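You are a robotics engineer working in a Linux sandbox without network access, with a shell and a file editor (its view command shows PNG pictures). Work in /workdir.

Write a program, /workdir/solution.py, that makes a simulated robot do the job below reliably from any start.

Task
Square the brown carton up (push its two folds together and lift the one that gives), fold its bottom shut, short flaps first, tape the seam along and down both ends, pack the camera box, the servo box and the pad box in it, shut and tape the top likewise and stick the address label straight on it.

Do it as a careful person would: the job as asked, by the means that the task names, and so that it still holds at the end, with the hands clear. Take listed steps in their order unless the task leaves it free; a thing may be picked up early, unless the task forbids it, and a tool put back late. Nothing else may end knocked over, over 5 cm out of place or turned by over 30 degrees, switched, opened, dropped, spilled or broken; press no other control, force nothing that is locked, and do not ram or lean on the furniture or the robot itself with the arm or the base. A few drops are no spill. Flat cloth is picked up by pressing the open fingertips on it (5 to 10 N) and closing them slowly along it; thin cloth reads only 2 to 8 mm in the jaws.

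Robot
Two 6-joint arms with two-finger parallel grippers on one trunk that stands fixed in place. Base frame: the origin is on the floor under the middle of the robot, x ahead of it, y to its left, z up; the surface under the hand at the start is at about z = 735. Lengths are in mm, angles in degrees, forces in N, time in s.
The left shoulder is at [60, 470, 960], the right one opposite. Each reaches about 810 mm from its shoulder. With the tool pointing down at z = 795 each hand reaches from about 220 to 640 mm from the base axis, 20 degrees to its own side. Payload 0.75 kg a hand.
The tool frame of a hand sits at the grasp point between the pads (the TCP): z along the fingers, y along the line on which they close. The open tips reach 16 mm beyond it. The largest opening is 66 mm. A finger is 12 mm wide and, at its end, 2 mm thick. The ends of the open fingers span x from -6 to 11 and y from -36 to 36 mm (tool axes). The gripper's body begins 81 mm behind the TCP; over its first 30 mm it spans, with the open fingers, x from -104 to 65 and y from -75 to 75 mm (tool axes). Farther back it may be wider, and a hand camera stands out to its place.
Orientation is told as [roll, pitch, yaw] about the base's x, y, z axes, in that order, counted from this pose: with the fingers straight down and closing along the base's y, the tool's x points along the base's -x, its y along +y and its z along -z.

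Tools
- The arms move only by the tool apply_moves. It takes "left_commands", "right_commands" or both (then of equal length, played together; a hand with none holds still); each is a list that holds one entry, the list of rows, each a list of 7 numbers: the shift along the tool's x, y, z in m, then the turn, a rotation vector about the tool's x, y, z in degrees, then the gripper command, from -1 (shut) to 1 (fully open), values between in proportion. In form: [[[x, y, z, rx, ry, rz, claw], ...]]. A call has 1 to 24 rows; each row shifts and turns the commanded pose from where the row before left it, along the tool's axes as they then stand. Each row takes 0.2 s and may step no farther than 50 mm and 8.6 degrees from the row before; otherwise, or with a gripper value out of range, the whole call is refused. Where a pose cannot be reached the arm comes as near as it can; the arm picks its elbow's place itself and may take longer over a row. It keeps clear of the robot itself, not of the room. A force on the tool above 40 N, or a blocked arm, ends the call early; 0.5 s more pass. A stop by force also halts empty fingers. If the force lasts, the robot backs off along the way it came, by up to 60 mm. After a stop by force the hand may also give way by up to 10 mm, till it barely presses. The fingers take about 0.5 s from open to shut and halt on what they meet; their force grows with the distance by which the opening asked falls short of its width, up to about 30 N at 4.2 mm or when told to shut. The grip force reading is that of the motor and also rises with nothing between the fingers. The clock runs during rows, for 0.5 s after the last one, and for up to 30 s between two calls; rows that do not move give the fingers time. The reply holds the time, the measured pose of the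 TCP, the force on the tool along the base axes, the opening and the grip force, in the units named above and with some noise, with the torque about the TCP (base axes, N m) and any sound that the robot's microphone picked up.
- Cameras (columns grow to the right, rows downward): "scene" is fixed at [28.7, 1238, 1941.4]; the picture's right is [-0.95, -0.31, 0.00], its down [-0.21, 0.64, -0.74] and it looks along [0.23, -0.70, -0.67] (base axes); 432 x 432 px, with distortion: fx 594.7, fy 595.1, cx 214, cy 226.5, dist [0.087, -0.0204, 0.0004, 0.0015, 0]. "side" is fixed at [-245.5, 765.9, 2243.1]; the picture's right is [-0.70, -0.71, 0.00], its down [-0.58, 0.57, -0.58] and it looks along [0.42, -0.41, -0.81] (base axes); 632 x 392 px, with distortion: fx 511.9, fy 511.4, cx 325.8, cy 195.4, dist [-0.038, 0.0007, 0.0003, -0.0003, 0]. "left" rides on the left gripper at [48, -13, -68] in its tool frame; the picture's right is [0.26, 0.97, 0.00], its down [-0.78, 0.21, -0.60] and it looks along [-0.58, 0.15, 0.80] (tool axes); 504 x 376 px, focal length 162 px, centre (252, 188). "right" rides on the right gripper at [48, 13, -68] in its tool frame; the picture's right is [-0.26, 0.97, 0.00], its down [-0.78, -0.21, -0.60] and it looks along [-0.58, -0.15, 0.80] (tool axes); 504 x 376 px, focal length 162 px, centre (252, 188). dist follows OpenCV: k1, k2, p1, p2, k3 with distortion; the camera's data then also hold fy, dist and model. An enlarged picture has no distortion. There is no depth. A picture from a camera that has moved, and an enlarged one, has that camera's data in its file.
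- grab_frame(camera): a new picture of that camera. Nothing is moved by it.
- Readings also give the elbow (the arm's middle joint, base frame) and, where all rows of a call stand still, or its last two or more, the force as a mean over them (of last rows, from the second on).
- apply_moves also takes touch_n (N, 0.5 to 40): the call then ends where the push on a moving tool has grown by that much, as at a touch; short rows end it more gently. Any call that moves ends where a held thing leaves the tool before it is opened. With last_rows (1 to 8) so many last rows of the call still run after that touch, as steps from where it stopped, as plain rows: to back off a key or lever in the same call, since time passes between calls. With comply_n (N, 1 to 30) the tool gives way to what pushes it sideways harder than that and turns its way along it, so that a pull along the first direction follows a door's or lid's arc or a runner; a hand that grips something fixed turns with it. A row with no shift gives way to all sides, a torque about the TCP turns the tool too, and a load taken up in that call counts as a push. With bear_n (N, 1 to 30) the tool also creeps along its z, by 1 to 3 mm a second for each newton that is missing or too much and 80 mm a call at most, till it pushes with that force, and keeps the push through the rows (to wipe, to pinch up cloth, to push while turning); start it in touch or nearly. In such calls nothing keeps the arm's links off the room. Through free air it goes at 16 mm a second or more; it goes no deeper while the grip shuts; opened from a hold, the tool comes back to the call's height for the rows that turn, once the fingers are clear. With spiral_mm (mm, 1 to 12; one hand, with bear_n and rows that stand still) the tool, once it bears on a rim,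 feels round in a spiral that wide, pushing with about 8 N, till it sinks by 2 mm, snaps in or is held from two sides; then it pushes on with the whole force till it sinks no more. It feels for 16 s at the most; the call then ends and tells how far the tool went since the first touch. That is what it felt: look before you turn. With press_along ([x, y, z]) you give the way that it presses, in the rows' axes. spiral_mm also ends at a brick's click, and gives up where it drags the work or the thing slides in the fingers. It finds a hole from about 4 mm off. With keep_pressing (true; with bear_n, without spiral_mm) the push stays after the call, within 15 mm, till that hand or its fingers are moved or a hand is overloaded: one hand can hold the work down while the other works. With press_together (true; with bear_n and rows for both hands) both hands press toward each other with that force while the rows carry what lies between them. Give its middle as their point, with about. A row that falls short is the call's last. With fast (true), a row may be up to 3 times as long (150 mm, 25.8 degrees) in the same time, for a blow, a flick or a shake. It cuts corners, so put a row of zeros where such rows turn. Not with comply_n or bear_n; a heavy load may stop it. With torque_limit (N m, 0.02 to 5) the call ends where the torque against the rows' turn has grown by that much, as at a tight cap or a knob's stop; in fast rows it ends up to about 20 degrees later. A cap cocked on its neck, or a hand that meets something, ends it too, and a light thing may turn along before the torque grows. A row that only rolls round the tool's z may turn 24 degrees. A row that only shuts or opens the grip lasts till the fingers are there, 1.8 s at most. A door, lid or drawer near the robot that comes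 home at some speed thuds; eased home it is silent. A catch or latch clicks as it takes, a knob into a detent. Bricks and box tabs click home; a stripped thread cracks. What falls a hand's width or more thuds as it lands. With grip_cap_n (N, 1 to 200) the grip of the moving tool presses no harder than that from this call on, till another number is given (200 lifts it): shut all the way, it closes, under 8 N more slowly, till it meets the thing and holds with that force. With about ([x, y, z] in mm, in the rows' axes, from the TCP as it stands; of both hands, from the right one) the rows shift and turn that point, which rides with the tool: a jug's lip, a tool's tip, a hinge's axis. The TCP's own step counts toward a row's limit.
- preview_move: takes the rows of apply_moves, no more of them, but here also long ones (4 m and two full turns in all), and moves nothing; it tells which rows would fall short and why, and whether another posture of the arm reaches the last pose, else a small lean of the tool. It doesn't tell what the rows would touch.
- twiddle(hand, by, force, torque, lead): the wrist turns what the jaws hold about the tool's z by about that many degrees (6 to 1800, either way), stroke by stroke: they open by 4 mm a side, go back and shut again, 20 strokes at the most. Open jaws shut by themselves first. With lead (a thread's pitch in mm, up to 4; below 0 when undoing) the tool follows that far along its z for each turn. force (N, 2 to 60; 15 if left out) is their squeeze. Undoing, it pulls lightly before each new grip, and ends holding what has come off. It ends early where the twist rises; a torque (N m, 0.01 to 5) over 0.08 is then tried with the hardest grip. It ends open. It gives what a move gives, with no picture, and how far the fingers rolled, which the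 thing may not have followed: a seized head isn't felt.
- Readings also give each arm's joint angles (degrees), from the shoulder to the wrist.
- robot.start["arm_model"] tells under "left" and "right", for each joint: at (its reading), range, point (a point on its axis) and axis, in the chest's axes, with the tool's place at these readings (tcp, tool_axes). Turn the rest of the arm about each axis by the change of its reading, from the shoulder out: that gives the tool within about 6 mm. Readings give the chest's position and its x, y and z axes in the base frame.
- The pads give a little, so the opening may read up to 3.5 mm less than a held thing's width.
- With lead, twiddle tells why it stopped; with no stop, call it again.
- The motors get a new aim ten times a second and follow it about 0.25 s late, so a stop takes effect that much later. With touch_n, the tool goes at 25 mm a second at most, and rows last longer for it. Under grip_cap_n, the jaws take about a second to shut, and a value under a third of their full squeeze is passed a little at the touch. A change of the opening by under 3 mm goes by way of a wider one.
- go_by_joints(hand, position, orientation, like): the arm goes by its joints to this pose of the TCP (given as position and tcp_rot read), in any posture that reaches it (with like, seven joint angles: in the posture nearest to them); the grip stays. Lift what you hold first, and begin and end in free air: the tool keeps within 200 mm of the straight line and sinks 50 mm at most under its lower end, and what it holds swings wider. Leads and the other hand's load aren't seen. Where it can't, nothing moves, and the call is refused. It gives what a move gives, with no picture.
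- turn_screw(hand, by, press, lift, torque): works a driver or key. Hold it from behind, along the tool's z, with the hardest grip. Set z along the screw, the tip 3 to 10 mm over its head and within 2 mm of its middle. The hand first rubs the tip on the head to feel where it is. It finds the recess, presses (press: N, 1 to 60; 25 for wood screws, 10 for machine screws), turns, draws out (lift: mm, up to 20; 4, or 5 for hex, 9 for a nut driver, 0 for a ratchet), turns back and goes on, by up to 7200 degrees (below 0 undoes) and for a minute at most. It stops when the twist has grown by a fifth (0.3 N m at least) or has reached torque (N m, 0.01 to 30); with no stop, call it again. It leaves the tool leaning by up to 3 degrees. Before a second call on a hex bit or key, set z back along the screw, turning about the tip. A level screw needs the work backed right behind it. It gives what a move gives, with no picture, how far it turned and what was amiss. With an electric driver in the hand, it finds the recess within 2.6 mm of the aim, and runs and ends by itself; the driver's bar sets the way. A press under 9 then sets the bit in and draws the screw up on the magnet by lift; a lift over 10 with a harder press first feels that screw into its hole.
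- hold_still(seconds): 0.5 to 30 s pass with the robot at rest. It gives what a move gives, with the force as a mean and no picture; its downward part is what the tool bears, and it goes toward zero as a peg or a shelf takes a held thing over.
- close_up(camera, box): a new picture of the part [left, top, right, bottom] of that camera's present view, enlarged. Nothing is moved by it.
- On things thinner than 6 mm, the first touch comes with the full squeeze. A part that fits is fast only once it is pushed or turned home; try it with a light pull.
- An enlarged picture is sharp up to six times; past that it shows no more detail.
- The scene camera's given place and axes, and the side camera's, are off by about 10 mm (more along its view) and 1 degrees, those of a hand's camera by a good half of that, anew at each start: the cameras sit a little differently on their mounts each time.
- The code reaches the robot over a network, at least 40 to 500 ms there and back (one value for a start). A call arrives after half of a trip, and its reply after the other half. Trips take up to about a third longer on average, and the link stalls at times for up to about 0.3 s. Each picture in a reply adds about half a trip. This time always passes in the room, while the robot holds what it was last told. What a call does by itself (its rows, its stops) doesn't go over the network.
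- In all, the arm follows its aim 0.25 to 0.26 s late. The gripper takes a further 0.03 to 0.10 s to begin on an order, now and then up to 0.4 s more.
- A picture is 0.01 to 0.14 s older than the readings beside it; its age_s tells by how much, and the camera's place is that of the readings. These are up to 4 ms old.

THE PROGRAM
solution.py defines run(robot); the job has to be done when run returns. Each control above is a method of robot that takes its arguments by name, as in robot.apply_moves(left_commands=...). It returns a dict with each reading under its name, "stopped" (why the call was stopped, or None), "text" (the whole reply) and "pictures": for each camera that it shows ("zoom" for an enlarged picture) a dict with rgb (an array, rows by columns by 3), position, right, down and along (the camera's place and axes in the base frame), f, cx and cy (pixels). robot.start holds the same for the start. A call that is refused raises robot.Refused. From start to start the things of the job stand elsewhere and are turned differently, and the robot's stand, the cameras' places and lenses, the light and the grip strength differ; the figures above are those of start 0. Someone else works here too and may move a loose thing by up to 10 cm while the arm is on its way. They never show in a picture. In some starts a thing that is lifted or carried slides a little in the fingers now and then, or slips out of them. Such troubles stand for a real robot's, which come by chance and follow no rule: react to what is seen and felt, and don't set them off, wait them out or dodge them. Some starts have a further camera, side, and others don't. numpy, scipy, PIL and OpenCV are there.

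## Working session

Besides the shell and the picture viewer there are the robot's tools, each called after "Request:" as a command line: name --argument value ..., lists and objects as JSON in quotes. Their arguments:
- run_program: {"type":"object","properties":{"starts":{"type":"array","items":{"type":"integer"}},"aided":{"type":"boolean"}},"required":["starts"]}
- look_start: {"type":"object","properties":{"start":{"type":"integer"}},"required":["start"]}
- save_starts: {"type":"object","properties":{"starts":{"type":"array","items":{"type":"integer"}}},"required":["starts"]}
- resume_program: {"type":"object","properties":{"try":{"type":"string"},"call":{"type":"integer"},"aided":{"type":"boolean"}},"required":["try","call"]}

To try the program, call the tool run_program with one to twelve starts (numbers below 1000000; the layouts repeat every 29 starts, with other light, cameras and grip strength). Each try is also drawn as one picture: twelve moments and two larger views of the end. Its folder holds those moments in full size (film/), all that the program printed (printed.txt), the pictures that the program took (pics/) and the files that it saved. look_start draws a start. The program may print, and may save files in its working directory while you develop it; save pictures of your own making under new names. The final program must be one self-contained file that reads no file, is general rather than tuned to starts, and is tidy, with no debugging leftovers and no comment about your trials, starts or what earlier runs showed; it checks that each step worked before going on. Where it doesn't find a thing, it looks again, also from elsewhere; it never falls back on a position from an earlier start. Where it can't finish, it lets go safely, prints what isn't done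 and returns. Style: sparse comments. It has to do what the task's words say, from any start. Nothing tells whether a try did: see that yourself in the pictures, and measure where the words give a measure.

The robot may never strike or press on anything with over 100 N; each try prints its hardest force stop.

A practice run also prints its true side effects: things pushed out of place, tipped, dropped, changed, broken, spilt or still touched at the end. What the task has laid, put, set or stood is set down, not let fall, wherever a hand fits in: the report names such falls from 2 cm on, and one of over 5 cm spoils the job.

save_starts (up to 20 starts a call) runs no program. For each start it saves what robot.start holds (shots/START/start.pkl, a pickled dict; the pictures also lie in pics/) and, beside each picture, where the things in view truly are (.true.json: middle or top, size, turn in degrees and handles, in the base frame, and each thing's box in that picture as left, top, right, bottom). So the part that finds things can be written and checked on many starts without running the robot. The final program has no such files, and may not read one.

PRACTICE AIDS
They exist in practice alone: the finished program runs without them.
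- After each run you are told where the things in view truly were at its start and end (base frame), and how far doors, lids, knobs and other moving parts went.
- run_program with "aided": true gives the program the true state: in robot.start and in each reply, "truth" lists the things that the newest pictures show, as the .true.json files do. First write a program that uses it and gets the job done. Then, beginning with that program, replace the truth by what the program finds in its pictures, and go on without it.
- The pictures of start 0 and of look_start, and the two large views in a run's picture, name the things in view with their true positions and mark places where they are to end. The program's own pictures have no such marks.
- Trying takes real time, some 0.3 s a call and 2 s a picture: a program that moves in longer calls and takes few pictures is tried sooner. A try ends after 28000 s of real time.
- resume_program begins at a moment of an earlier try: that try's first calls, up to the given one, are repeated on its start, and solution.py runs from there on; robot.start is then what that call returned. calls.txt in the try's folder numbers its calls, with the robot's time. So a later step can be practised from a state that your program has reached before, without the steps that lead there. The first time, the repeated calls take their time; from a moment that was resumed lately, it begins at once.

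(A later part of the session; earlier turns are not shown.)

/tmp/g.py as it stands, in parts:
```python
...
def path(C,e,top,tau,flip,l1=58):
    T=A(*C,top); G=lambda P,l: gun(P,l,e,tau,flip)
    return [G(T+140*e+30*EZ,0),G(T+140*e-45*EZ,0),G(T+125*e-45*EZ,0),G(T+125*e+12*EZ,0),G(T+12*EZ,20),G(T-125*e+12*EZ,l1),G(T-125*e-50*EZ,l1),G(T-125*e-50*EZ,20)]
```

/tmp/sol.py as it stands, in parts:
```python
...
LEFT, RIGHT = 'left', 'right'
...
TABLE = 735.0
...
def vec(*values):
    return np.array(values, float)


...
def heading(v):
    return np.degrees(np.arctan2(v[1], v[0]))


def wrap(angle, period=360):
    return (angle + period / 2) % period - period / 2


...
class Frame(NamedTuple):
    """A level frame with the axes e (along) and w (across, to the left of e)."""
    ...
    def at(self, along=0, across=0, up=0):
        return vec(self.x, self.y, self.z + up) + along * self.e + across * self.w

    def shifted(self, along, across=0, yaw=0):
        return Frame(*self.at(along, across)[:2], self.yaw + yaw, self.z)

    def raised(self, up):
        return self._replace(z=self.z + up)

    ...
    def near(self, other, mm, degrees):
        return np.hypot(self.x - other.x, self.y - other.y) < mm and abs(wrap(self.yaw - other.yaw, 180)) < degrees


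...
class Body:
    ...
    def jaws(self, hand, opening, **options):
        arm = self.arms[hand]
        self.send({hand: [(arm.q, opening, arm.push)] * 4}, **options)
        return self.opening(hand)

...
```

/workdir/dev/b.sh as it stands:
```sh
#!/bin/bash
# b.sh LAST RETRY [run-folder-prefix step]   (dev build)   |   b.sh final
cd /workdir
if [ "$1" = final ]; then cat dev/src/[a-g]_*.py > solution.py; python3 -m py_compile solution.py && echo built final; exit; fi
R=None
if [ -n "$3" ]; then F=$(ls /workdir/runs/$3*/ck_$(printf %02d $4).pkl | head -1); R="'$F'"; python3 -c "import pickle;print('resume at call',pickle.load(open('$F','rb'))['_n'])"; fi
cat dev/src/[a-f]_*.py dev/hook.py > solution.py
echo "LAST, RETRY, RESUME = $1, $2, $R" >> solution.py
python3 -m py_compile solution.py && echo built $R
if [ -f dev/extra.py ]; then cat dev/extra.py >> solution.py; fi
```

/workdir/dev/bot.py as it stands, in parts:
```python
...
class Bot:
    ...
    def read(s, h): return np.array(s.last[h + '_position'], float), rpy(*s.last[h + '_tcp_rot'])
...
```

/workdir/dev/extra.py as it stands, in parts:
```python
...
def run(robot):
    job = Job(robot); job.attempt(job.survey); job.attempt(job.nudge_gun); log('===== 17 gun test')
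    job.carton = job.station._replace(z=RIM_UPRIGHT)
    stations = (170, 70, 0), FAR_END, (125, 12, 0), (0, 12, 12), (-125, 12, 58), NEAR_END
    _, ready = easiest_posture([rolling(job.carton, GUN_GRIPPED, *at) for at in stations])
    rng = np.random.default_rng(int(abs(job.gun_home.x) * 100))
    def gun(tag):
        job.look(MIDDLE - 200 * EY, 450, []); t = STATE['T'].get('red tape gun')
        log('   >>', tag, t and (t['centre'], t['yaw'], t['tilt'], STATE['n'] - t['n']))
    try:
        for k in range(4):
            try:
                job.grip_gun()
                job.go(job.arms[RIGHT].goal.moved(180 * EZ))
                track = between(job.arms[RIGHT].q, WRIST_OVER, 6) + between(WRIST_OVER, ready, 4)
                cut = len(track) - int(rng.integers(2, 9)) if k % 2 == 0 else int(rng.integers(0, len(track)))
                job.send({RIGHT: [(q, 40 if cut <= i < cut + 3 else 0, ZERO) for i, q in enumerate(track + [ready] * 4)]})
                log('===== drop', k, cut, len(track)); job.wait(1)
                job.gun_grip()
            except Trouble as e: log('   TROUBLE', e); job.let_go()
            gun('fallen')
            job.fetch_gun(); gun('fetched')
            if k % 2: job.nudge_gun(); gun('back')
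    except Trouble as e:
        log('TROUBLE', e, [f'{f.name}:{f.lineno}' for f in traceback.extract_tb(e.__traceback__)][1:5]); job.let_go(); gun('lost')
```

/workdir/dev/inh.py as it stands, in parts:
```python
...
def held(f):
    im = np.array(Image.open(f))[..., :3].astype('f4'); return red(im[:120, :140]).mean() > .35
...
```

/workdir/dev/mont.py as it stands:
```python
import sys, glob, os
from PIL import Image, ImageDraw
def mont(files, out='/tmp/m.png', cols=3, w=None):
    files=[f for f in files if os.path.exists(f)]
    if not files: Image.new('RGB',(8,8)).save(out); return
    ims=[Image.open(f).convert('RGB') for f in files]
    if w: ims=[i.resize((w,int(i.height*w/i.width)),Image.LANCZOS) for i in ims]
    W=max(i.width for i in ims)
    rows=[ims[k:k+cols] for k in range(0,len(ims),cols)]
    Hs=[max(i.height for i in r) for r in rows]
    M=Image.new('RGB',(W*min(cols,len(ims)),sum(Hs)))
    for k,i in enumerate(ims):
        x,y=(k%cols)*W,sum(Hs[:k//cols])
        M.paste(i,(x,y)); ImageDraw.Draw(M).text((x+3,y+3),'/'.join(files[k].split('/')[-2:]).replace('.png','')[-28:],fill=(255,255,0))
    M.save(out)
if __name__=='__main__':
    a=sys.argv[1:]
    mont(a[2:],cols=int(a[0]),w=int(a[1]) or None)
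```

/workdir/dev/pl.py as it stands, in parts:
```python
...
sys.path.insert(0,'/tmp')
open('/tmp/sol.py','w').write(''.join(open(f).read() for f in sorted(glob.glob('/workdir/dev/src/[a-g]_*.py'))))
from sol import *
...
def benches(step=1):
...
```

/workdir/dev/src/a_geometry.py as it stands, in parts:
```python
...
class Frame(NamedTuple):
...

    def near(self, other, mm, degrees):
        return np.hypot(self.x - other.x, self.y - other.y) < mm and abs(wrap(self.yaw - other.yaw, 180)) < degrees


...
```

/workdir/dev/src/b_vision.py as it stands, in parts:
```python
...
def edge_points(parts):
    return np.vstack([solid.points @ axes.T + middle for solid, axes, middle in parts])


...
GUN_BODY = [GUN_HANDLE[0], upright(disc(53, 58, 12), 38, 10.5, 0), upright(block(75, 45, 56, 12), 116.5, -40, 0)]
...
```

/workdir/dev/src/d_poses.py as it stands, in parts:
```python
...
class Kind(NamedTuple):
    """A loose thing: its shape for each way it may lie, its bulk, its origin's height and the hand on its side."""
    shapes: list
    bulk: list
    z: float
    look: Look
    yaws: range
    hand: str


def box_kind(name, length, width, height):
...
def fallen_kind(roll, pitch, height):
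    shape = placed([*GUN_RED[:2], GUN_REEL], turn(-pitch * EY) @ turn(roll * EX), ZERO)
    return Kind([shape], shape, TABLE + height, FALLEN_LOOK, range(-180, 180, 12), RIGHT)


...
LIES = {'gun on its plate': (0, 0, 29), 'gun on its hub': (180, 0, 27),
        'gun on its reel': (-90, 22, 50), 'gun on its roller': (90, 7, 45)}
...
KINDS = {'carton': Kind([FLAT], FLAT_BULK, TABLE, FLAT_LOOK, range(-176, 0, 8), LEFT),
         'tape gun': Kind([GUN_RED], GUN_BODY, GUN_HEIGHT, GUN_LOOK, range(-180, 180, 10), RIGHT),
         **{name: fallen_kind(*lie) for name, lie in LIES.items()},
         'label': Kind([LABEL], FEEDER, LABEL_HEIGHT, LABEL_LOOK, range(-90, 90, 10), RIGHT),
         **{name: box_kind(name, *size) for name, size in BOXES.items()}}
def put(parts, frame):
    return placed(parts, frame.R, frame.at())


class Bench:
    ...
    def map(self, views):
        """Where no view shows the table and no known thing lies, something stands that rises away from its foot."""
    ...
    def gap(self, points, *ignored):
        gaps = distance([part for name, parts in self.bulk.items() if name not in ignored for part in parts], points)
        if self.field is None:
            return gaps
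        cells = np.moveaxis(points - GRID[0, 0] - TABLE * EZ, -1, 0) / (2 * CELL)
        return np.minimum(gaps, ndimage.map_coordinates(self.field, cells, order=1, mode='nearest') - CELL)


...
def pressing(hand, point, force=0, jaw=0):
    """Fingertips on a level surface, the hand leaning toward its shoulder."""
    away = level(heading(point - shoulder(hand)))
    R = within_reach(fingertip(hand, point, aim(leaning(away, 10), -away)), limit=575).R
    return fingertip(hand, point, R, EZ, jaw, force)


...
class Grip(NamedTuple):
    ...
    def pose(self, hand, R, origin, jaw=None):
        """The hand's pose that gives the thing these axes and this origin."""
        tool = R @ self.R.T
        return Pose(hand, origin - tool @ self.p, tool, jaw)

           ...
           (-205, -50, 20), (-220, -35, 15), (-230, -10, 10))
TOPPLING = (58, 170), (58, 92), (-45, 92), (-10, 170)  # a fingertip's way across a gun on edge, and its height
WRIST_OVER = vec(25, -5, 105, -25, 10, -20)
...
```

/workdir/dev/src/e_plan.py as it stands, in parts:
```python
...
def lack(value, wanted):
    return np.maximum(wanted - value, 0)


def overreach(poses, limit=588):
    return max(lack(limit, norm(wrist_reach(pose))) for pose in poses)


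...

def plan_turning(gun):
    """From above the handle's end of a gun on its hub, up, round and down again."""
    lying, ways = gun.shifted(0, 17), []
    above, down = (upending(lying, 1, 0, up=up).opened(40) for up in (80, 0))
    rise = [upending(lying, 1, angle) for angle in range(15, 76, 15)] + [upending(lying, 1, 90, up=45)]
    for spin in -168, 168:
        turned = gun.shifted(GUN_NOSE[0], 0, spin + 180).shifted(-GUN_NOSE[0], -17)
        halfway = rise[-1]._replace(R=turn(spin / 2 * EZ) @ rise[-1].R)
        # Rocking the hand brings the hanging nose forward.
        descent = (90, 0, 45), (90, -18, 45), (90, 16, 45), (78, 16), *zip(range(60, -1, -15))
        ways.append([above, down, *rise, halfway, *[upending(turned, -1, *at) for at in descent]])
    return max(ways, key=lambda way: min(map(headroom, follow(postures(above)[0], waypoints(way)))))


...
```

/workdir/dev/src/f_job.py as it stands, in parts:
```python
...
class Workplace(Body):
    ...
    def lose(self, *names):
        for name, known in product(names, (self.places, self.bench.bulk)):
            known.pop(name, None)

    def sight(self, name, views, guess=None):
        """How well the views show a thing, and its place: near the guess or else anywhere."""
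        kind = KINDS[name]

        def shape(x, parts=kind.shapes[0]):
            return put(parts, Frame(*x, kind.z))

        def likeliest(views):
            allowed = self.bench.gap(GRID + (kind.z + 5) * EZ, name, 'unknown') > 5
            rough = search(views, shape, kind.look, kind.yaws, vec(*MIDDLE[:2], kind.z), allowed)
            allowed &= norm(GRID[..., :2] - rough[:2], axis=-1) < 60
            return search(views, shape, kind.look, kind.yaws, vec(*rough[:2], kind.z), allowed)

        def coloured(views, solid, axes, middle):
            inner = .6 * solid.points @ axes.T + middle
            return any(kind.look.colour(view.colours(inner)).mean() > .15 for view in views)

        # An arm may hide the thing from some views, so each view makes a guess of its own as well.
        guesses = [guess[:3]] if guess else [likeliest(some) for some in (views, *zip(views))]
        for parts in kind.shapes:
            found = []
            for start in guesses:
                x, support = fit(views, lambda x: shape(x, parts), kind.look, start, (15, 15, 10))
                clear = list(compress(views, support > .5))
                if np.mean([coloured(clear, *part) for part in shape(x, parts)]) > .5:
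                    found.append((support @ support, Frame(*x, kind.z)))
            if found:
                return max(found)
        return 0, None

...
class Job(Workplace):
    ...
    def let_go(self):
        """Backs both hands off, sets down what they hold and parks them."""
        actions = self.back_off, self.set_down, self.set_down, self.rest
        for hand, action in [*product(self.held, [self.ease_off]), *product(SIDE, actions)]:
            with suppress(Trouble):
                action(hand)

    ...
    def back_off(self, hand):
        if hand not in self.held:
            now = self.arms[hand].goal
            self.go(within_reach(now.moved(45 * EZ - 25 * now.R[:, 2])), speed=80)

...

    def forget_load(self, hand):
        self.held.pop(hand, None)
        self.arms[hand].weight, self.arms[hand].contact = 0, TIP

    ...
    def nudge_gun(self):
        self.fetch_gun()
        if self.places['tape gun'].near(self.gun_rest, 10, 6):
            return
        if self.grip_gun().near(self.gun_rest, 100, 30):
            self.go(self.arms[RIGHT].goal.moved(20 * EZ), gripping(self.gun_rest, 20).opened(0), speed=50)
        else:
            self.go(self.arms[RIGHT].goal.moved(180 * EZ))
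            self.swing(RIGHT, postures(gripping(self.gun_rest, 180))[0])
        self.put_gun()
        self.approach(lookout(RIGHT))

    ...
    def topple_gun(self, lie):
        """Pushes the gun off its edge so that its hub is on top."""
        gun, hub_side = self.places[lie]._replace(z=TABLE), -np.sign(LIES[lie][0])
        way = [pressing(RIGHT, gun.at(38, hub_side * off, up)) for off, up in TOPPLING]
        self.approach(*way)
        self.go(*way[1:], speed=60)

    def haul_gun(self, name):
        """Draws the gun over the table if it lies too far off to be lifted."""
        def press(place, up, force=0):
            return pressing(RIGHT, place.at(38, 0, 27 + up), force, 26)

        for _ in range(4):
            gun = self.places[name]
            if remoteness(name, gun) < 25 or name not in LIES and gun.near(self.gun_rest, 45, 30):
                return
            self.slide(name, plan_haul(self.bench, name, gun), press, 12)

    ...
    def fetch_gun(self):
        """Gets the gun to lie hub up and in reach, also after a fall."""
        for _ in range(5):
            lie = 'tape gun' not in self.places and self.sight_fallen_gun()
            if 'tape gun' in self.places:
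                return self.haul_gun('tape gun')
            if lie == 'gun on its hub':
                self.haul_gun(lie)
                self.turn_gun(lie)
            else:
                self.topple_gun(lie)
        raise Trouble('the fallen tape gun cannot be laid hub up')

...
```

```bash
cd /workdir; sed -n 97,135p runs/114_start12/log.txt | cut -c1-160; python3 dev/mont.py 1 1600 runs/114_start12/v0110_sight_gun_on_its_hub.jpg runs/114_start3/v0114_sight_gun_on_its_reel.jpg; cp /tmp/m.png /tmp/m1.png; python3 dev/mont.py 3 520 runs/114_start12/pics/{121_right,122_zoom,123_zoom,126_right,128_right,130_right}.png; sed -n 120,183p dev/src/b_vision.py
```

```text
   >> fallen ([582.0, -340.0, 762.0], 141.0, 176, 0)
  . 105 127s g  r [ 400 -340 1020] e[ 0.2 -0.   0.2] r0.4 F[-4 -1 -1] o65.8   
  . 107 128s g  r [ 500 -200 1020] e[-0.3 -0.8 -0.8] r0.3 F[-5 -3 -3] o65.8   
  . 109 130s g  r [ 520 -400 1020] e[ 0.4 -0.3  0.7] r0.1 F[6 1 2] o65.8   
     fit [ 453.6  -43.4 -101.1] [ 3  6  7 11 27  0]
     fit [405.   63.3 119.7] [12  9  6 12  0  0]
     fit [ 626.7 -437.   -88.3] [ 6  5 15  8 23  8]
     fit [ 291.1  122.1 -150. ] [ 7 14 11  0  0  0]
     fit [ 452.4  -52.4 -111.2] [ 2  6 10 14  6  0]
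     fit [ 586.5 -345.   121.2] [26 20 15 26 32 21]
     fit [ 586.5 -345.   121.2] [26 20 15 26 32 21]
   sight gun on its plate 0.00 None TRUE [582.0, -340.0, 762.0] 141.0 tilt 176
     fit [455.8 -40.5 -74.9] [ 9 14 15 11 24  0]
     fit [ 363.1 -119.5 -167.9] [19 15  4 35 28  0]
     fit [416.9  42.9 -73.7] [ 7 17 14  4  0  0]
     fit [403.4 -72.    0.4] [12  7 18 29 13  0]
     fit [ 435.7 -111.    74.5] [ 6  5 10  9 31  0]
     fit [ 580.9 -350.7  139.1] [28 34 21 42 46 29]
     fit [ 580.9 -350.7  139.1] [28 34 21 42 46 29]
   sight gun on its hub 0.00 None TRUE [582.0, -340.0, 762.0] 141.0 tilt 176
     fit [453.1 -47.1 -84.3] [11 11 16  9  4  0]
     fit [ 860.   248.  -129.8] [12  0  0  0  0  0]
     fit [ 622.3 -462.6  -73.3] [ 1 14  8  4  3  6]
     fit [387.4 -87.2 -24.9] [13  9 16 31  5  0]
     fit [441.5 -68.8 -96. ] [16 10  8  8  0  0]
     fit [ 576.8 -334.8  128.6] [ 0  9  8  8 21  4]
     fit [ 678.7  -58.3 -119.8] [ 4  7 10  0  0 13]
   sight gun on its reel 0.00 None TRUE [582.0, -340.0, 762.0] 141.0 tilt 176
     fit [461.  -52.2 -85.3] [ 9  9  5  7 26  0]
     fit [ 369.6 -139.  -162.6] [29 18 13 10 41  0]
     fit [ 624.8 -449.7  -91.6] [4 6 7 4 8 8]
     fit [ 303.2   80.9 -166.7] [11 18 25  0  0  0]
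     fit [440.1 -75.2 -95.9] [ 8 10 12  4  0  0]
     fit [ 581.3 -333.2  128.5] [ 0  6  8 12 18  9]
     fit [ 672.3  -70.  -121.2] [ 7 11 11  0  0 12]
   sight gun on its roller 0.00 None TRUE [582.0, -340.0, 762.0] 141.0 tilt 176
TROUBLE the fallen tape gun is nowhere to be seen ['fetch_gun:1888', 'sight_fallen_gun:1850']
  . 111 144s a  l [ 329  339 1101] e[-0.6  0.9 -0.5] r0.4 F[ 0  0 -3] o65.9   
  . 112 145s g  l [ 330  320 1040] e[ 0.3 -0.   1.8] r0.5 F[0 1 2] o65.9   
    return (warm > .085) & (green > -.05) & (green < .04) & (total > 90)


def blue(rgb):
    warm, green, total = tint(rgb)
    return (warm < -.06) & (np.abs(green + .005) < .025) & (total > 90)


def red(rgb):
    warm, green, total = tint(rgb)
    pure = rgb[..., 1] - rgb[..., 2] < .25 * (rgb[..., 0] - rgb[..., 2])
    return (warm > .14) & (green < -.05) & pure & (total > 60)


def rosy(rgb):
    """Red, even in glare."""
    r, g, b = np.moveaxis(rgb, -1, 0)
    return (r - g > .12 * r + 5) & (g - b < .3 * (r - b))


def teal(rgb):
    warm, green, total = tint(rgb)
    return (warm < -.12) & (green > .04) & (total > 50)


def purple(rgb):
    warm, green, total = tint(rgb)
    return (warm < -.1) & (green < -.05) & (total > 50)


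def white(rgb):
    warm, green, total = tint(rgb)
    return (np.abs(warm - .01) < .06) & (np.abs(green) < .025) & (total > 430)


def black(rgb):
    return (rgb.sum(-1) < 200) & (np.ptp(rgb, axis=-1) < 8 + .2 * rgb.max(-1))


def glare(rgb):
    return rgb.min(-1) > 215


def either(*colours):
    return lambda rgb: np.any([colour(rgb) for colour in colours], 0)


def neither(*colours):
    return lambda rgb: ~np.any([colour(rgb) for colour in colours], 0)


class Look(NamedTuple):
    """A thing's telling colour, and the colours inside and outside its outline."""
    colour: Callable
    inside: Callable
    outside: Callable


FLAT_LOOK = Look(brown, brown, blue)
CARTON_LOOK = Look(brown, brown, neither(brown, black))
GUN_LOOK = Look(red, red, neither(red, black))
FALLEN_LOOK = Look(red, either(rosy, brown), neither(rosy, brown))
HELD_GUN = [(GUN_HANDLE + [part], Look(colour, colour, neither(colour, glare)))
            for part, colour in ((GUN_HUB, rosy), (GUN_REEL, either(rosy, brown)))]
```

View /tmp/m1.png

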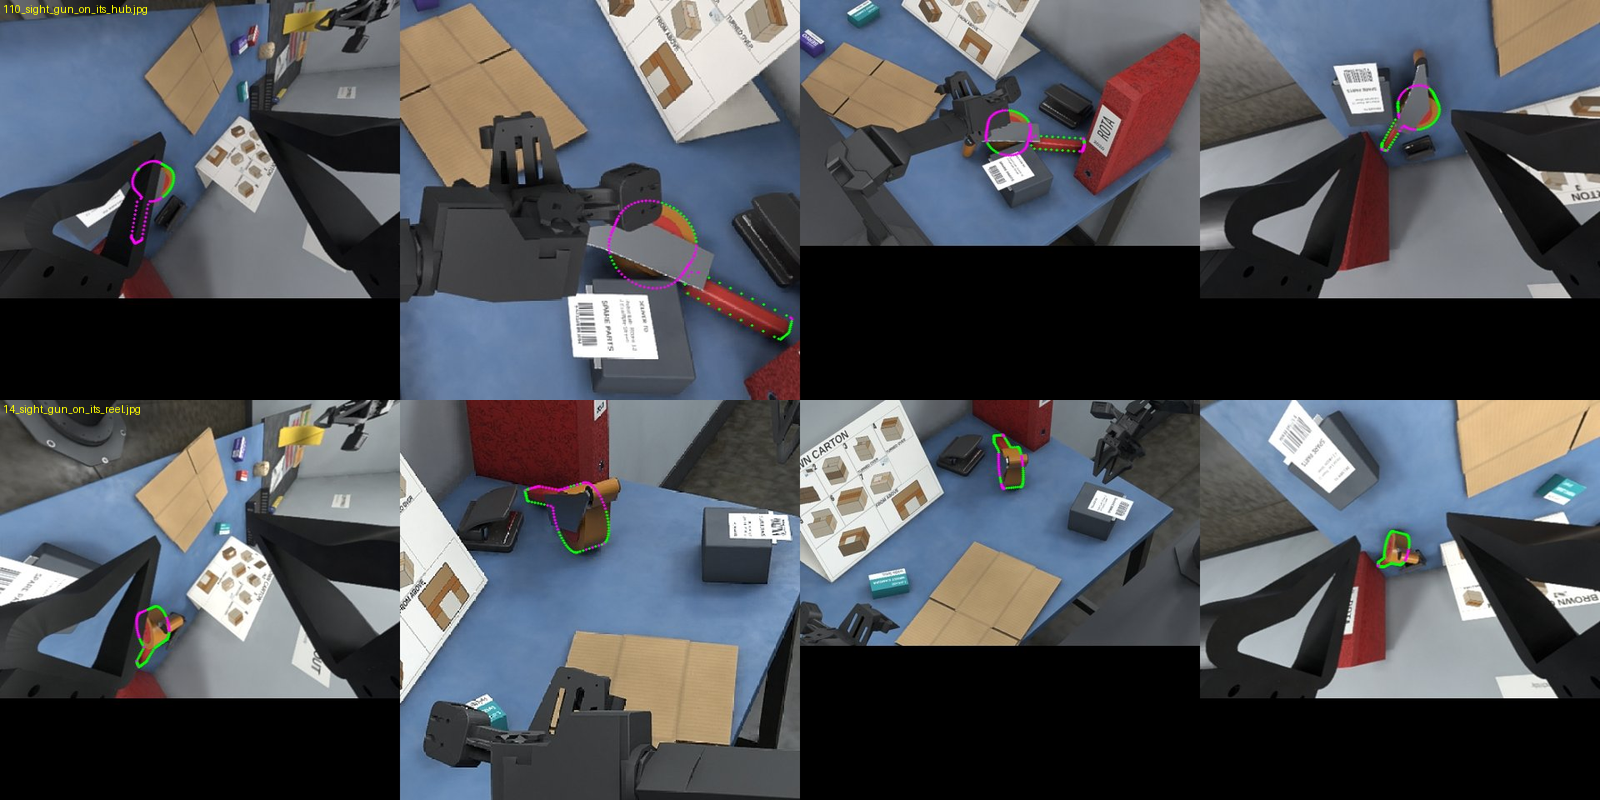

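View /tmp/m.png

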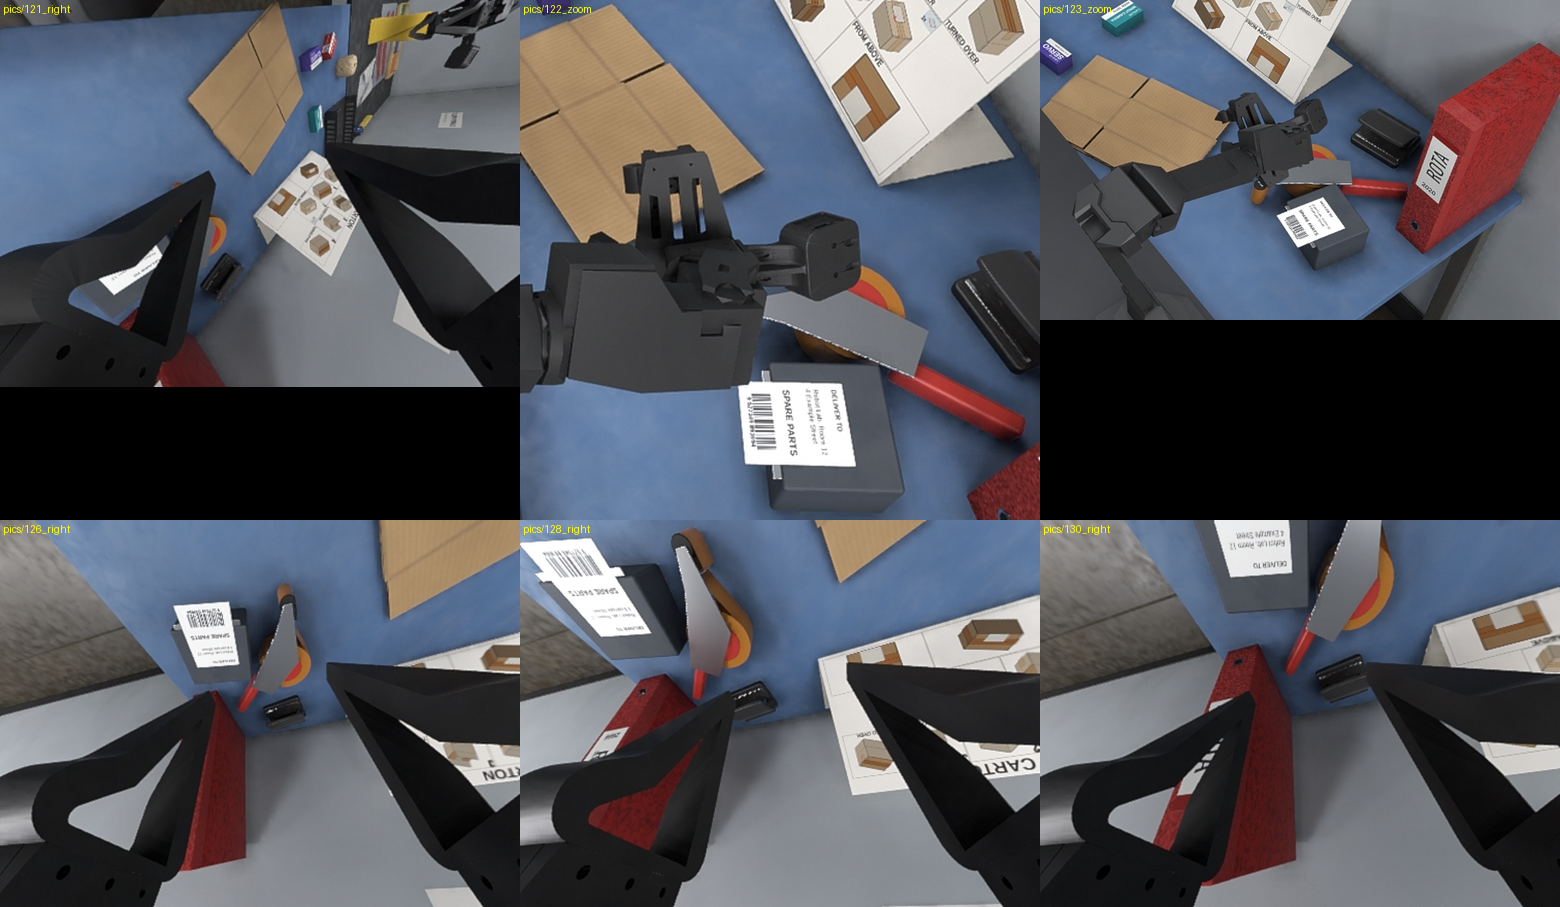

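```bash
cd /workdir; cp -r dev/src dev/src_bak_2220; python3 - <<'E'
import sys; sys.path.insert(0,'dev'); from sub import sub
sub('a','''    def near(self, other, mm, degrees):
        return np.hypot(self.x - other.x, self.y - other.y) < mm and abs(wrap(self.yaw - other.yaw, 180)) < degrees''',
'''    def near(self, other, mm, degrees, period=180):
        return np.hypot(self.x - other.x, self.y - other.y) < mm and abs(wrap(self.yaw - other.yaw, period)) < degrees''')
sub('f',"near(self.gun_rest, 10, 6)","near(self.gun_rest, 10, 6, 360)")
sub('f',"near(self.gun_rest, 100, 30)","near(self.gun_rest, 100, 30, 360)")
sub('f',"near(self.gun_rest, 45, 30)","near(self.gun_rest, 45, 30, 360)")
sub('d','''    yaws: range
    hand: str
''','''    yaws: range
    hand: str
    least_seen: float = .5  # the share of its outline that one view must show
''')
sub('d',"FALLEN_LOOK, range(-180, 180, 12), RIGHT)","FALLEN_LOOK, range(-180, 180, 12), RIGHT, .33)")
sub('f',"compress(views, support > .5)","compress(views, support > kind.least_seen)")
sub('f','''        """Pushes the gun off its edge so that its hub is on top."""
        gun, hub_side = self.places[lie]._replace(z=TABLE), -np.sign(LIES[lie][0])
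        way = [pressing(RIGHT, gun.at(38, hub_side * off, up)) for off, up in TOPPLING]
''','''        way = plan_toppling(self.bench, lie, self.places[lie])
''')
sub('e','''def plan_turning(gun):''','''def plan_toppling(bench, lie, gun):
    """A fingertip's way that pushes the gun off its edge: so that its hub is on top, if there is room for that."""
    gun, hub_side, plans = gun._replace(z=TABLE), -np.sign(LIES[lie][0]), []
    for side in hub_side, -hub_side:
        way = [pressing(RIGHT, gun.at(38, side * off, up)) for off, up in TOPPLING]
        fallen = [edge_points(put(GUN_BODY[:2], gun.shifted(0, -side * far).raised(29))) for far in (60, 100)]
        room = vec(*[bench.gap(points, lie).min() for points in (*fallen, *map(hand_points, way))])
        plans.append((lack(room, 5).sum() + 10 * (side != hub_side), way))
    return min(plans, key=lambda plan: plan[0])[1]


def plan_turning(gun):''')
sub('f',"actions = self.back_off, self.set_down, self.set_down, self.rest","actions = self.back_off, self.set_down, self.set_down, self.release, self.rest")
sub('f','''    def forget_load(self, hand):''','''    def release(self, hand):
        """Opens a hand whose load could not be put in its place but is down on the table."""
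        if hand in self.held and self.pose(hand).p[2] < TABLE + 55:
            self.lose(self.held[hand][0])
            self.forget_load(hand)
            self.jaws(hand, 66)
            self.back_off(hand)

    def forget_load(self, hand):''')
E
cat > /tmp/tp.py <<'E'
import sys; sys.path.insert(0,'/workdir/dev')
from pl import *
C={3:[(708,-434,142.7),(744,-392,124.3)],23:[(637,-298,119.8),(708,-343,148)],19:[(500,-348,8)]}
for s,B,P in benches():
    if s not in C: continue
    B.bulk.pop('tape gun')
    for c in C[s]:
        lie='gun on its reel' if s!=19 else 'gun on its roller'
        gun=Frame(*c); hub=-np.sign(LIES[lie][0])
        for side in hub,-hub:
            way = [pressing(RIGHT, gun.at(38, side * off, up)) for off, up in TOPPLING]
            fallen = [edge_points(put(GUN_BODY[:2], gun.shifted(0, -side * far).raised(29))) for far in (60, 100)]
            print(s,c,side==hub,vec(*[B.gap(p, lie).min() for p in (*fallen, *map(hand_points, way))]).round(), 'over %.0f'%overreach(way))
E
python3 /tmp/tp.py 2>&1 | grep -v ck_; grep -n -A8 "^def pressing" dev/src/d_poses.py; grep -n -A12 "^def edge_points" dev/src/b_vision.py
```

```text
3 (708, -434, 142.7) True [ -5.  -5. 178. 126. 115. 179.] over 0
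3 (708, -434, 142.7) False [ -5.  -5. 157. 108. 132. 190.] over 0
3 (744, -392, 124.3) True [ -5.  -5. 185. 144.  73. 147.] over 0
3 (744, -392, 124.3) False [  8.  -5. 129.  69. 134. 156.] over 0
102:def pressing(hand, point, force=0, jaw=0):
103-    """Fingertips on a level surface, the hand leaning toward its shoulder."""
104-    away = level(heading(point - shoulder(hand)))
105-    R = within_reach(fingertip(hand, point, aim(leaning(away, 10), -away)), limit=575).R
106-    return fingertip(hand, point, R, EZ, jaw, force)
107-
108-
109-def dragging(flat, up, force=0):
110-    return [pressing(LEFT, flat.at(-60, 0, 9 + up), force), pressing(RIGHT, flat.at(190, 0, 12.5 + up), force)]
43:def edge_points(parts):
44-    return np.vstack([solid.points @ axes.T + middle for solid, axes, middle in parts])
45-
46-
47-def distance(parts, points):
48-    return np.min([solid.distance((points - middle) @ axes) for solid, axes, middle in parts], 0)
49-
50-
51-CARD, FLAP, LONG, SHORT = 3.5, 76, 220, 150
52-END, FLANK = LONG / 2 + CARD / 2, SHORT / 2 + CARD / 2
53-RIM_BOTTOM_UP, RIM_UPRIGHT = TABLE + 176.5, TABLE + 102.5
54-WALLS = block(LONG, CARD, 101, 12), block(SHORT, CARD, 94, 12)
55-FLAPS = block(LONG - 3, CARD, FLAP, 12), block(SHORT - 8, CARD, FLAP, 12)
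```

```bash
cd /workdir; cat > /tmp/tp2.py <<'E'
import sys; sys.path.insert(0,'/workdir/dev')
from pl import *
from PIL import Image
ims=[]
for s,B,P in benches():
    B.bulk.pop('tape gun')
    xs,ys=np.meshgrid(np.arange(950,200,-3.),np.arange(100,-700,-3.),indexing='ij')
    g=B.gap(np.dstack([xs,ys,xs*0+TABLE+15])); g2=B.gap(np.dstack([xs,ys,xs*0+TABLE+90]))
    im=np.dstack([255-120*(g<0)-100*(g2<0)]*3).astype('u1')
    def dot(pts,c):
        for p in pts: cv2.circle(im,(int((100-p[1])/3),int((950-p[0])/3)),1,c,-1)
    if s==3:
        gun=Frame(708,-434,142.7)
        dot(edge_points(put(KINDS['gun on its reel'].bulk,gun)),(255,0,0))
        for side,c in (1,(0,200,0)),(-1,(0,0,255)): dot(edge_points(put(GUN_BODY[:2], gun.shifted(0, -side * 90).raised(29))),c)
    dot(edge_points(put(GUN_BODY,P['tape gun'])),(255,150,0))
    cv2.putText(im,str(s),(5,20),0,.6,(0,0,0),2); ims.append(np.pad(im,((2,2),(2,2),(0,0))))
ims=ims[:24]; ims+= [ims[0]*0]*(-len(ims)%6)
Image.fromarray(np.vstack([np.hstack(ims[i:i+6]) for i in range(0,len(ims),6)])).save('/tmp/m.png')
E
python3 /tmp/tp2.py 2>&1 | grep -v ck_
```

```text
(no output)
```

View /tmp/m.png

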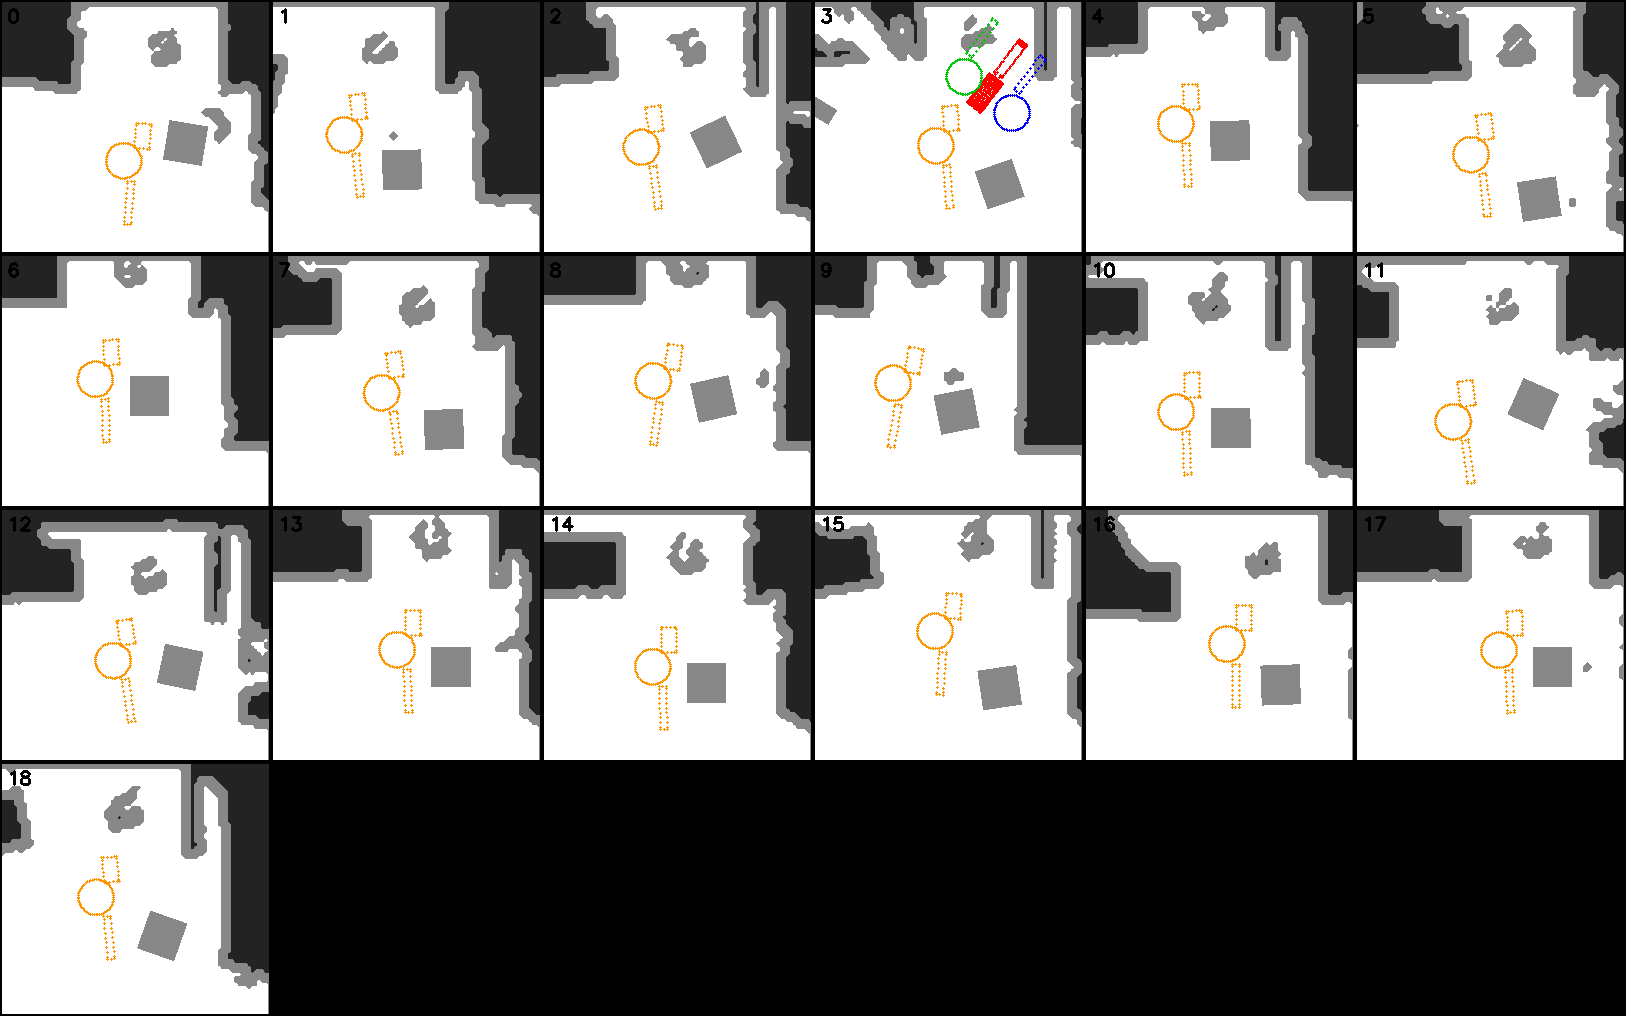

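```bash
cd /workdir; python3 - <<'E'
import sys,re; sys.path.insert(0,'dev'); from sub import sub
s=open('dev/src/e_plan.py').read()
a=s.index('def plan_toppling'); b=s.index('def plan_turning')
s=s[:a]+'''def plan_toppling(bench, lie, gun):
    """A fingertip's way that pushes the gun off its edge, best hub up, or else ahead to where there is room."""
    gun, to_plate, plans = gun._replace(z=TABLE + 29), np.sign(LIES[lie][0]), []
    for cost, ahead, aside in (0, 0, to_plate), (8, 1, 0), (12, 0, -to_plate):
        way = [pressing(RIGHT, gun.at(38 + far * ahead, far * aside, up)) for far, up in TOPPLING]
        pushed = [edge_points(put(GUN_BODY[:2], gun.shifted(far * ahead, far * aside))) for far in (60, 100)]
        room = vec(*[bench.gap(points, lie).min() for points in (*pushed, *map(hand_points, way))])
        plans.append((cost + lack(room, 5).sum(), way))
    return min(plans, key=lambda plan: plan[0])[1]


'''+s[b:]
open('dev/src/e_plan.py','w').write(s)
sub('d',"TOPPLING = (58, 170), (58, 92), (-45, 92), (-10, 170)  # a fingertip's way across a gun on edge, and its height",
        "TOPPLING = (-60, 141), (-60, 63), (45, 63), (10, 141)  # a fingertip's way past the reel, and its height")
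sub('f','''        """Gets the gun to lie hub up and in reach, also after a fall."""
        for _ in range(5):''','''        """Gets the gun to lie hub up and in reach, also after a fall."""
        for _ in range(6):''')
E
cat > /tmp/tp.py <<'E'
import sys; sys.path.insert(0,'/workdir/dev')
from pl import *
for s,B,P in benches():
    if s not in (3,12,0): continue
    B.bulk.pop('tape gun'); B.bulk.pop('carton')
    for c in (708,-434,142.7),(640,-383,142.7),(572,-332,142.7),(637,-298,119.8),(708,-343,148):
        w=plan_toppling(B,'gun on its reel',Frame(*c)); print(s,c,'push heading %.0f'%wrap(heading(w[2].p-w[1].p)-c[2]), w[1].p.round())
E
python3 /tmp/tp.py 2>&1 | grep -v ck_; sed -i 's/range(4):/range(2):/; s/if k % 2: job.nudge_gun()/if 1: job.nudge_gun()/' dev/extra.py; dev/b.sh 18 1
```

```text
0 (708, -434, 142.7) push heading -89 [ 641. -459.  844.]
0 (640, -383, 142.7) push heading 0 [ 657. -396.  844.]
0 (572, -332, 142.7) push heading -90 [ 505. -357.  844.]
0 (637, -298, 119.8) push heading -0 [ 647. -317.  844.]
0 (708, -343, 148) push heading -88 [ 644. -374.  844.]
3 (708, -434, 142.7) push heading -2 [ 720. -448.  845.]
3 (640, -383, 142.7) push heading 0 [ 657. -396.  844.]
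3 (572, -332, 142.7) push heading -90 [ 505. -357.  844.]
3 (637, -298, 119.8) push heading -0 [ 647. -317.  844.]
3 (708, -343, 148) push heading -2 [ 721. -356.  845.]
12 (708, -434, 142.7) push heading -2 [ 720. -448.  845.]
12 (640, -383, 142.7) push heading 0 [ 657. -396.  844.]
12 (572, -332, 142.7) push heading 0 [ 589. -345.  844.]
12 (637, -298, 119.8) push heading -0 [ 647. -317.  844.]
12 (708, -343, 148) push heading 92 [ 702. -274.  845.]
built None
```

Request:
run_program --starts '[3,12]' --aided true

```text
start 3: the program ran to its end; ended at 291 s after 216 calls; force stops 0; side effects: none; picture: runs/115_start3/film.png
truly, at the start (base frame, mm): brown carton middle [396.0, 57.0, 737.0], turned -76.0 degrees; camera box middle [627.0, 90.0, 752.0], turned 59.0 degrees; brown carton inside top [353.0, 46.0, 813.0], turned -76.0 degrees; servo box middle [348.0, 297.0, 755.0], turned -35.0 degrees; pad box middle [458.0, 318.0, 751.0], turned 67.0 degrees; address label middle [378.0, -461.0, 810.0], turned -71.0 degrees; brown carton back bottom flap middle [346.0, -110.0, 746.0], turned to 0.0 degrees (shut 90.0, open 0.0); brown carton back wall middle [432.0, -88.0, 746.0], turned to 178.0 degrees (shut 90.0, open 0.0); brown carton front bottom flap middle [310.0, 35.0, 737.0], turned to 0.0 degrees (shut 90.0, open 0.0); brown carton left wall middle [387.0, 91.0, 743.0], turned to 2.0 degrees (shut 90.0, open 0.0); brown carton left bottom flap middle [305.0, 71.0, 743.0], turned to 0.0 degrees (shut 90.0, open 0.0); brown carton left top flap middle [470.0, 112.0, 743.0], turned to 0.0 degrees (shut 90.0, open 0.0); brown carton back top flap middle [518.0, -67.0, 746.0], turned to 0.0 degrees (shut 90.0, open 0.0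); brown carton front top flap middle [482.0, 78.0, 737.0], turned to 0.0 degrees (shut 90.0, open 0.0); red tape gun middle [482.0, -271.0, 764.0], turned 4.0 degrees; ball of twine middle [485.0, 520.0, 770.0], turned -90.0 degrees
truly, at the end (base frame, mm): brown carton middle [348.0, 115.0, 737.0], turned -41.0 degrees; camera box middle [636.0, 101.0, 752.0], turned 50.0 degrees; brown carton inside top [319.0, 81.0, 813.0], turned -41.0 degrees; servo box middle [334.0, 319.0, 755.0], turned -46.0 degrees; pad box middle [458.0, 318.0, 751.0], turned 67.0 degrees; address label middle [378.0, -461.0, 810.0], turned -71.0 degrees; label feeder middle [409.0, -450.0, 772.0], turned -71.0 degrees; brown carton left top flap middle [376.0, 203.0, 743.0], turned to 0.0 degrees (shut 90.0, open 0.0); red tape gun middle [516.0, -306.0, 764.0], turned 80.0 degrees; brown carton front top flap middle [406.0, 183.0, 737.0], turned to 0.0 degrees (shut 90.0, open 0.0); brown carton left wall middle [321.0, 138.0, 743.0], turned to 2.0 degrees (shut 90.0, open 0.0); ball of twine middle [485.0, 520.0, 770.0], turned -90.0 degrees; brown carton left bottom flap middle [266.0, 73.0, 743.0], turned to 0.0 degrees (shut 90.0, open 0.0); brown carton back bottom flap middle [404.0, -50.0, 746.0], turned to 0.0 degrees (shut 90.0, open 0.0); brown carton front bottom flap middle [290.0, 48.0, 737.0], turned to 0.1 degrees (shut 90.0, open 0.0); brown carton back top flap middle [519.0, 85.0, 746.0], turned to 0.0 degrees (shut 90.0, open 0.0)
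truly, parts that move: brown carton back bottom flap turns from 90 (shut) to 0 (open) degrees: 0 at the start, 0 to 0 on the way, 0 at the end; brown carton back wall turns from 90 (shut) to 0 (open) degrees: 178 at the start, 178 to 178 on the way, 178 at the end; brown carton front bottom flap turns from 90 (shut) to 0 (open) degrees: 0 at the start, 0 to 0.1 on the way, 0.1 at the end; brown carton left wall turns from 90 (shut) to 0 (open) degrees: 2 at the start, 2 to 2 on the way, 2 at the end; brown carton left bottom flap turns from 90 (shut) to 0 (open) degrees: 0 at the start, 0 to 0 on the way, 0 at the end; brown carton left top flap turns from 90 (shut) to 0 (open) degrees: 0 at the start, 0 to 0 on the way, 0 at the end; brown carton back top flap turns from 90 (shut) to 0 (open) degrees: 0 at the start, 0 to 0 on the way, 0 at the end; brown carton front top flap turns from 90 (shut) to 0 (open) degrees: 0 at the start, 0 to 0 on the way, 0 at the end

start 12: the program ran to its end; ended at 308 s after 191 calls; force stops 0; side effects: none; picture: runs/115_start12/film.png
truly, at the start (base frame, mm): brown carton middle [326.0, 100.0, 737.0], turned -69.0 degrees; camera box middle [515.0, 306.0, 752.0], turned -172.0 degrees; brown carton inside top [284.0, 85.0, 813.0], turned -69.0 degrees; servo box middle [312.0, 285.0, 755.0], turned 100.0 degrees; pad box middle [298.0, 437.0, 751.0], turned -41.0 degrees; address label middle [453.0, -420.0, 810.0], turned -101.0 degrees; brown carton back bottom flap middle [297.0, -71.0, 746.0], turned to 0.0 degrees (shut 90.0, open 0.0); brown carton right bottom flap middle [313.0, -103.0, 739.0], turned to -0.0 degrees (shut 90.0, open 0.0); brown carton back wall middle [379.0, -39.0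, 746.0], turned to 178.0 degrees (shut 90.0, open 0.0); brown carton right wall middle [392.0, -72.0, 739.0], turned to 2.0 degrees (shut 90.0, open 0.0); brown carton front bottom flap middle [243.0, 69.0, 737.0], turned to 0.0 degrees (shut 90.0, open 0.0); brown carton left bottom flap middle [234.0, 103.0, 743.0], turned to 0.0 degrees (shut 90.0, open 0.0); ball of twine middle [385.0, 570.0, 770.0], turned -90.0 degrees; brown carton back top flap middle [462.0, -8.0, 746.0], turned to 0.0 degrees (shut 90.0, open 0.0); brown carton left wall middle [313.0, 133.0, 743.0], turned to 2.0 degrees (shut 90.0, open 0.0); brown carton left top flap middle [392.0, 164.0, 743.0], turned to 0.0 degrees (shut 90.0, open 0.0)
truly, at the end (base frame, mm): camera box middle [515.0, 306.0, 752.0], turned -172.0 degrees; brown carton inside top [284.0, 85.0, 813.0], turned -69.0 degrees; servo box middle [312.0, 285.0, 755.0], turned 100.0 degrees; pad box middle [298.0, 437.0, 751.0], turned -41.0 degrees; address label middle [453.0, -420.0, 810.0], turned -101.0 degrees; label feeder middle [485.0, -426.0, 772.0], turned -101.0 degrees; brown carton left top flap middle [392.0, 164.0, 743.0], turned to 0.0 degrees (shut 90.0, open 0.0); brown carton left wall middle [313.0, 133.0, 743.0], turned to 2.0 degrees (shut 90.0, open 0.0); red tape gun middle [565.0, -201.0, 784.0], turned 113.0 degrees; brown carton front top flap middle [409.0, 132.0, 737.0], turned to 0.0 degrees (shut 90.0, open 0.0); brown carton right bottom flap middle [313.0, -103.0, 739.0], turned to -0.0 degrees (shut 90.0, open 0.0); ball of twine middle [385.0, 570.0, 770.0], turned -90.0 degrees; brown carton left bottom flap middle [234.0, 103.0, 743.0], turned to 0.0 degrees (shut 90.0, open 0.0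); brown carton back bottom flap middle [297.0, -71.0, 746.0], turned to 0.0 degrees (shut 90.0, open 0.0); brown carton front bottom flap middle [243.0, 69.0, 737.0], turned to 0.0 degrees (shut 90.0, open 0.0); brown carton back wall middle [379.0, -39.0, 746.0], turned to 178.0 degrees (shut 90.0, open 0.0)
truly, parts that move: brown carton back bottom flap turns from 90 (shut) to 0 (open) degrees: 0 at the start, 0 to 0 on the way, 0 at the end; brown carton right bottom flap turns from 90 (shut) to 0 (open) degrees: -0 at the start, -0 to -0 on the way, -0 at the end; brown carton back wall turns from 90 (shut) to 0 (open) degrees: 178 at the start, 178 to 178 on the way, 178 at the end; brown carton right wall turns from 90 (shut) to 0 (open) degrees: 2 at the start, 2 to 2 on the way, 2 at the end; brown carton front bottom flap turns from 90 (shut) to 0 (open) degrees: 0 at the start, 0 to 0 on the way, 0 at the end; brown carton left bottom flap turns from 90 (shut) to 0 (open) degrees: 0 at the start, 0 to 0 on the way, 0 at the end; brown carton back top flap turns from 90 (shut) to 0 (open) degrees: 0 at the start, 0 to 0 on the way, 0 at the end; brown carton left wall turns from 90 (shut) to 0 (open) degrees: 2 at the start, 2 to 2 on the way, 2 at the end
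```

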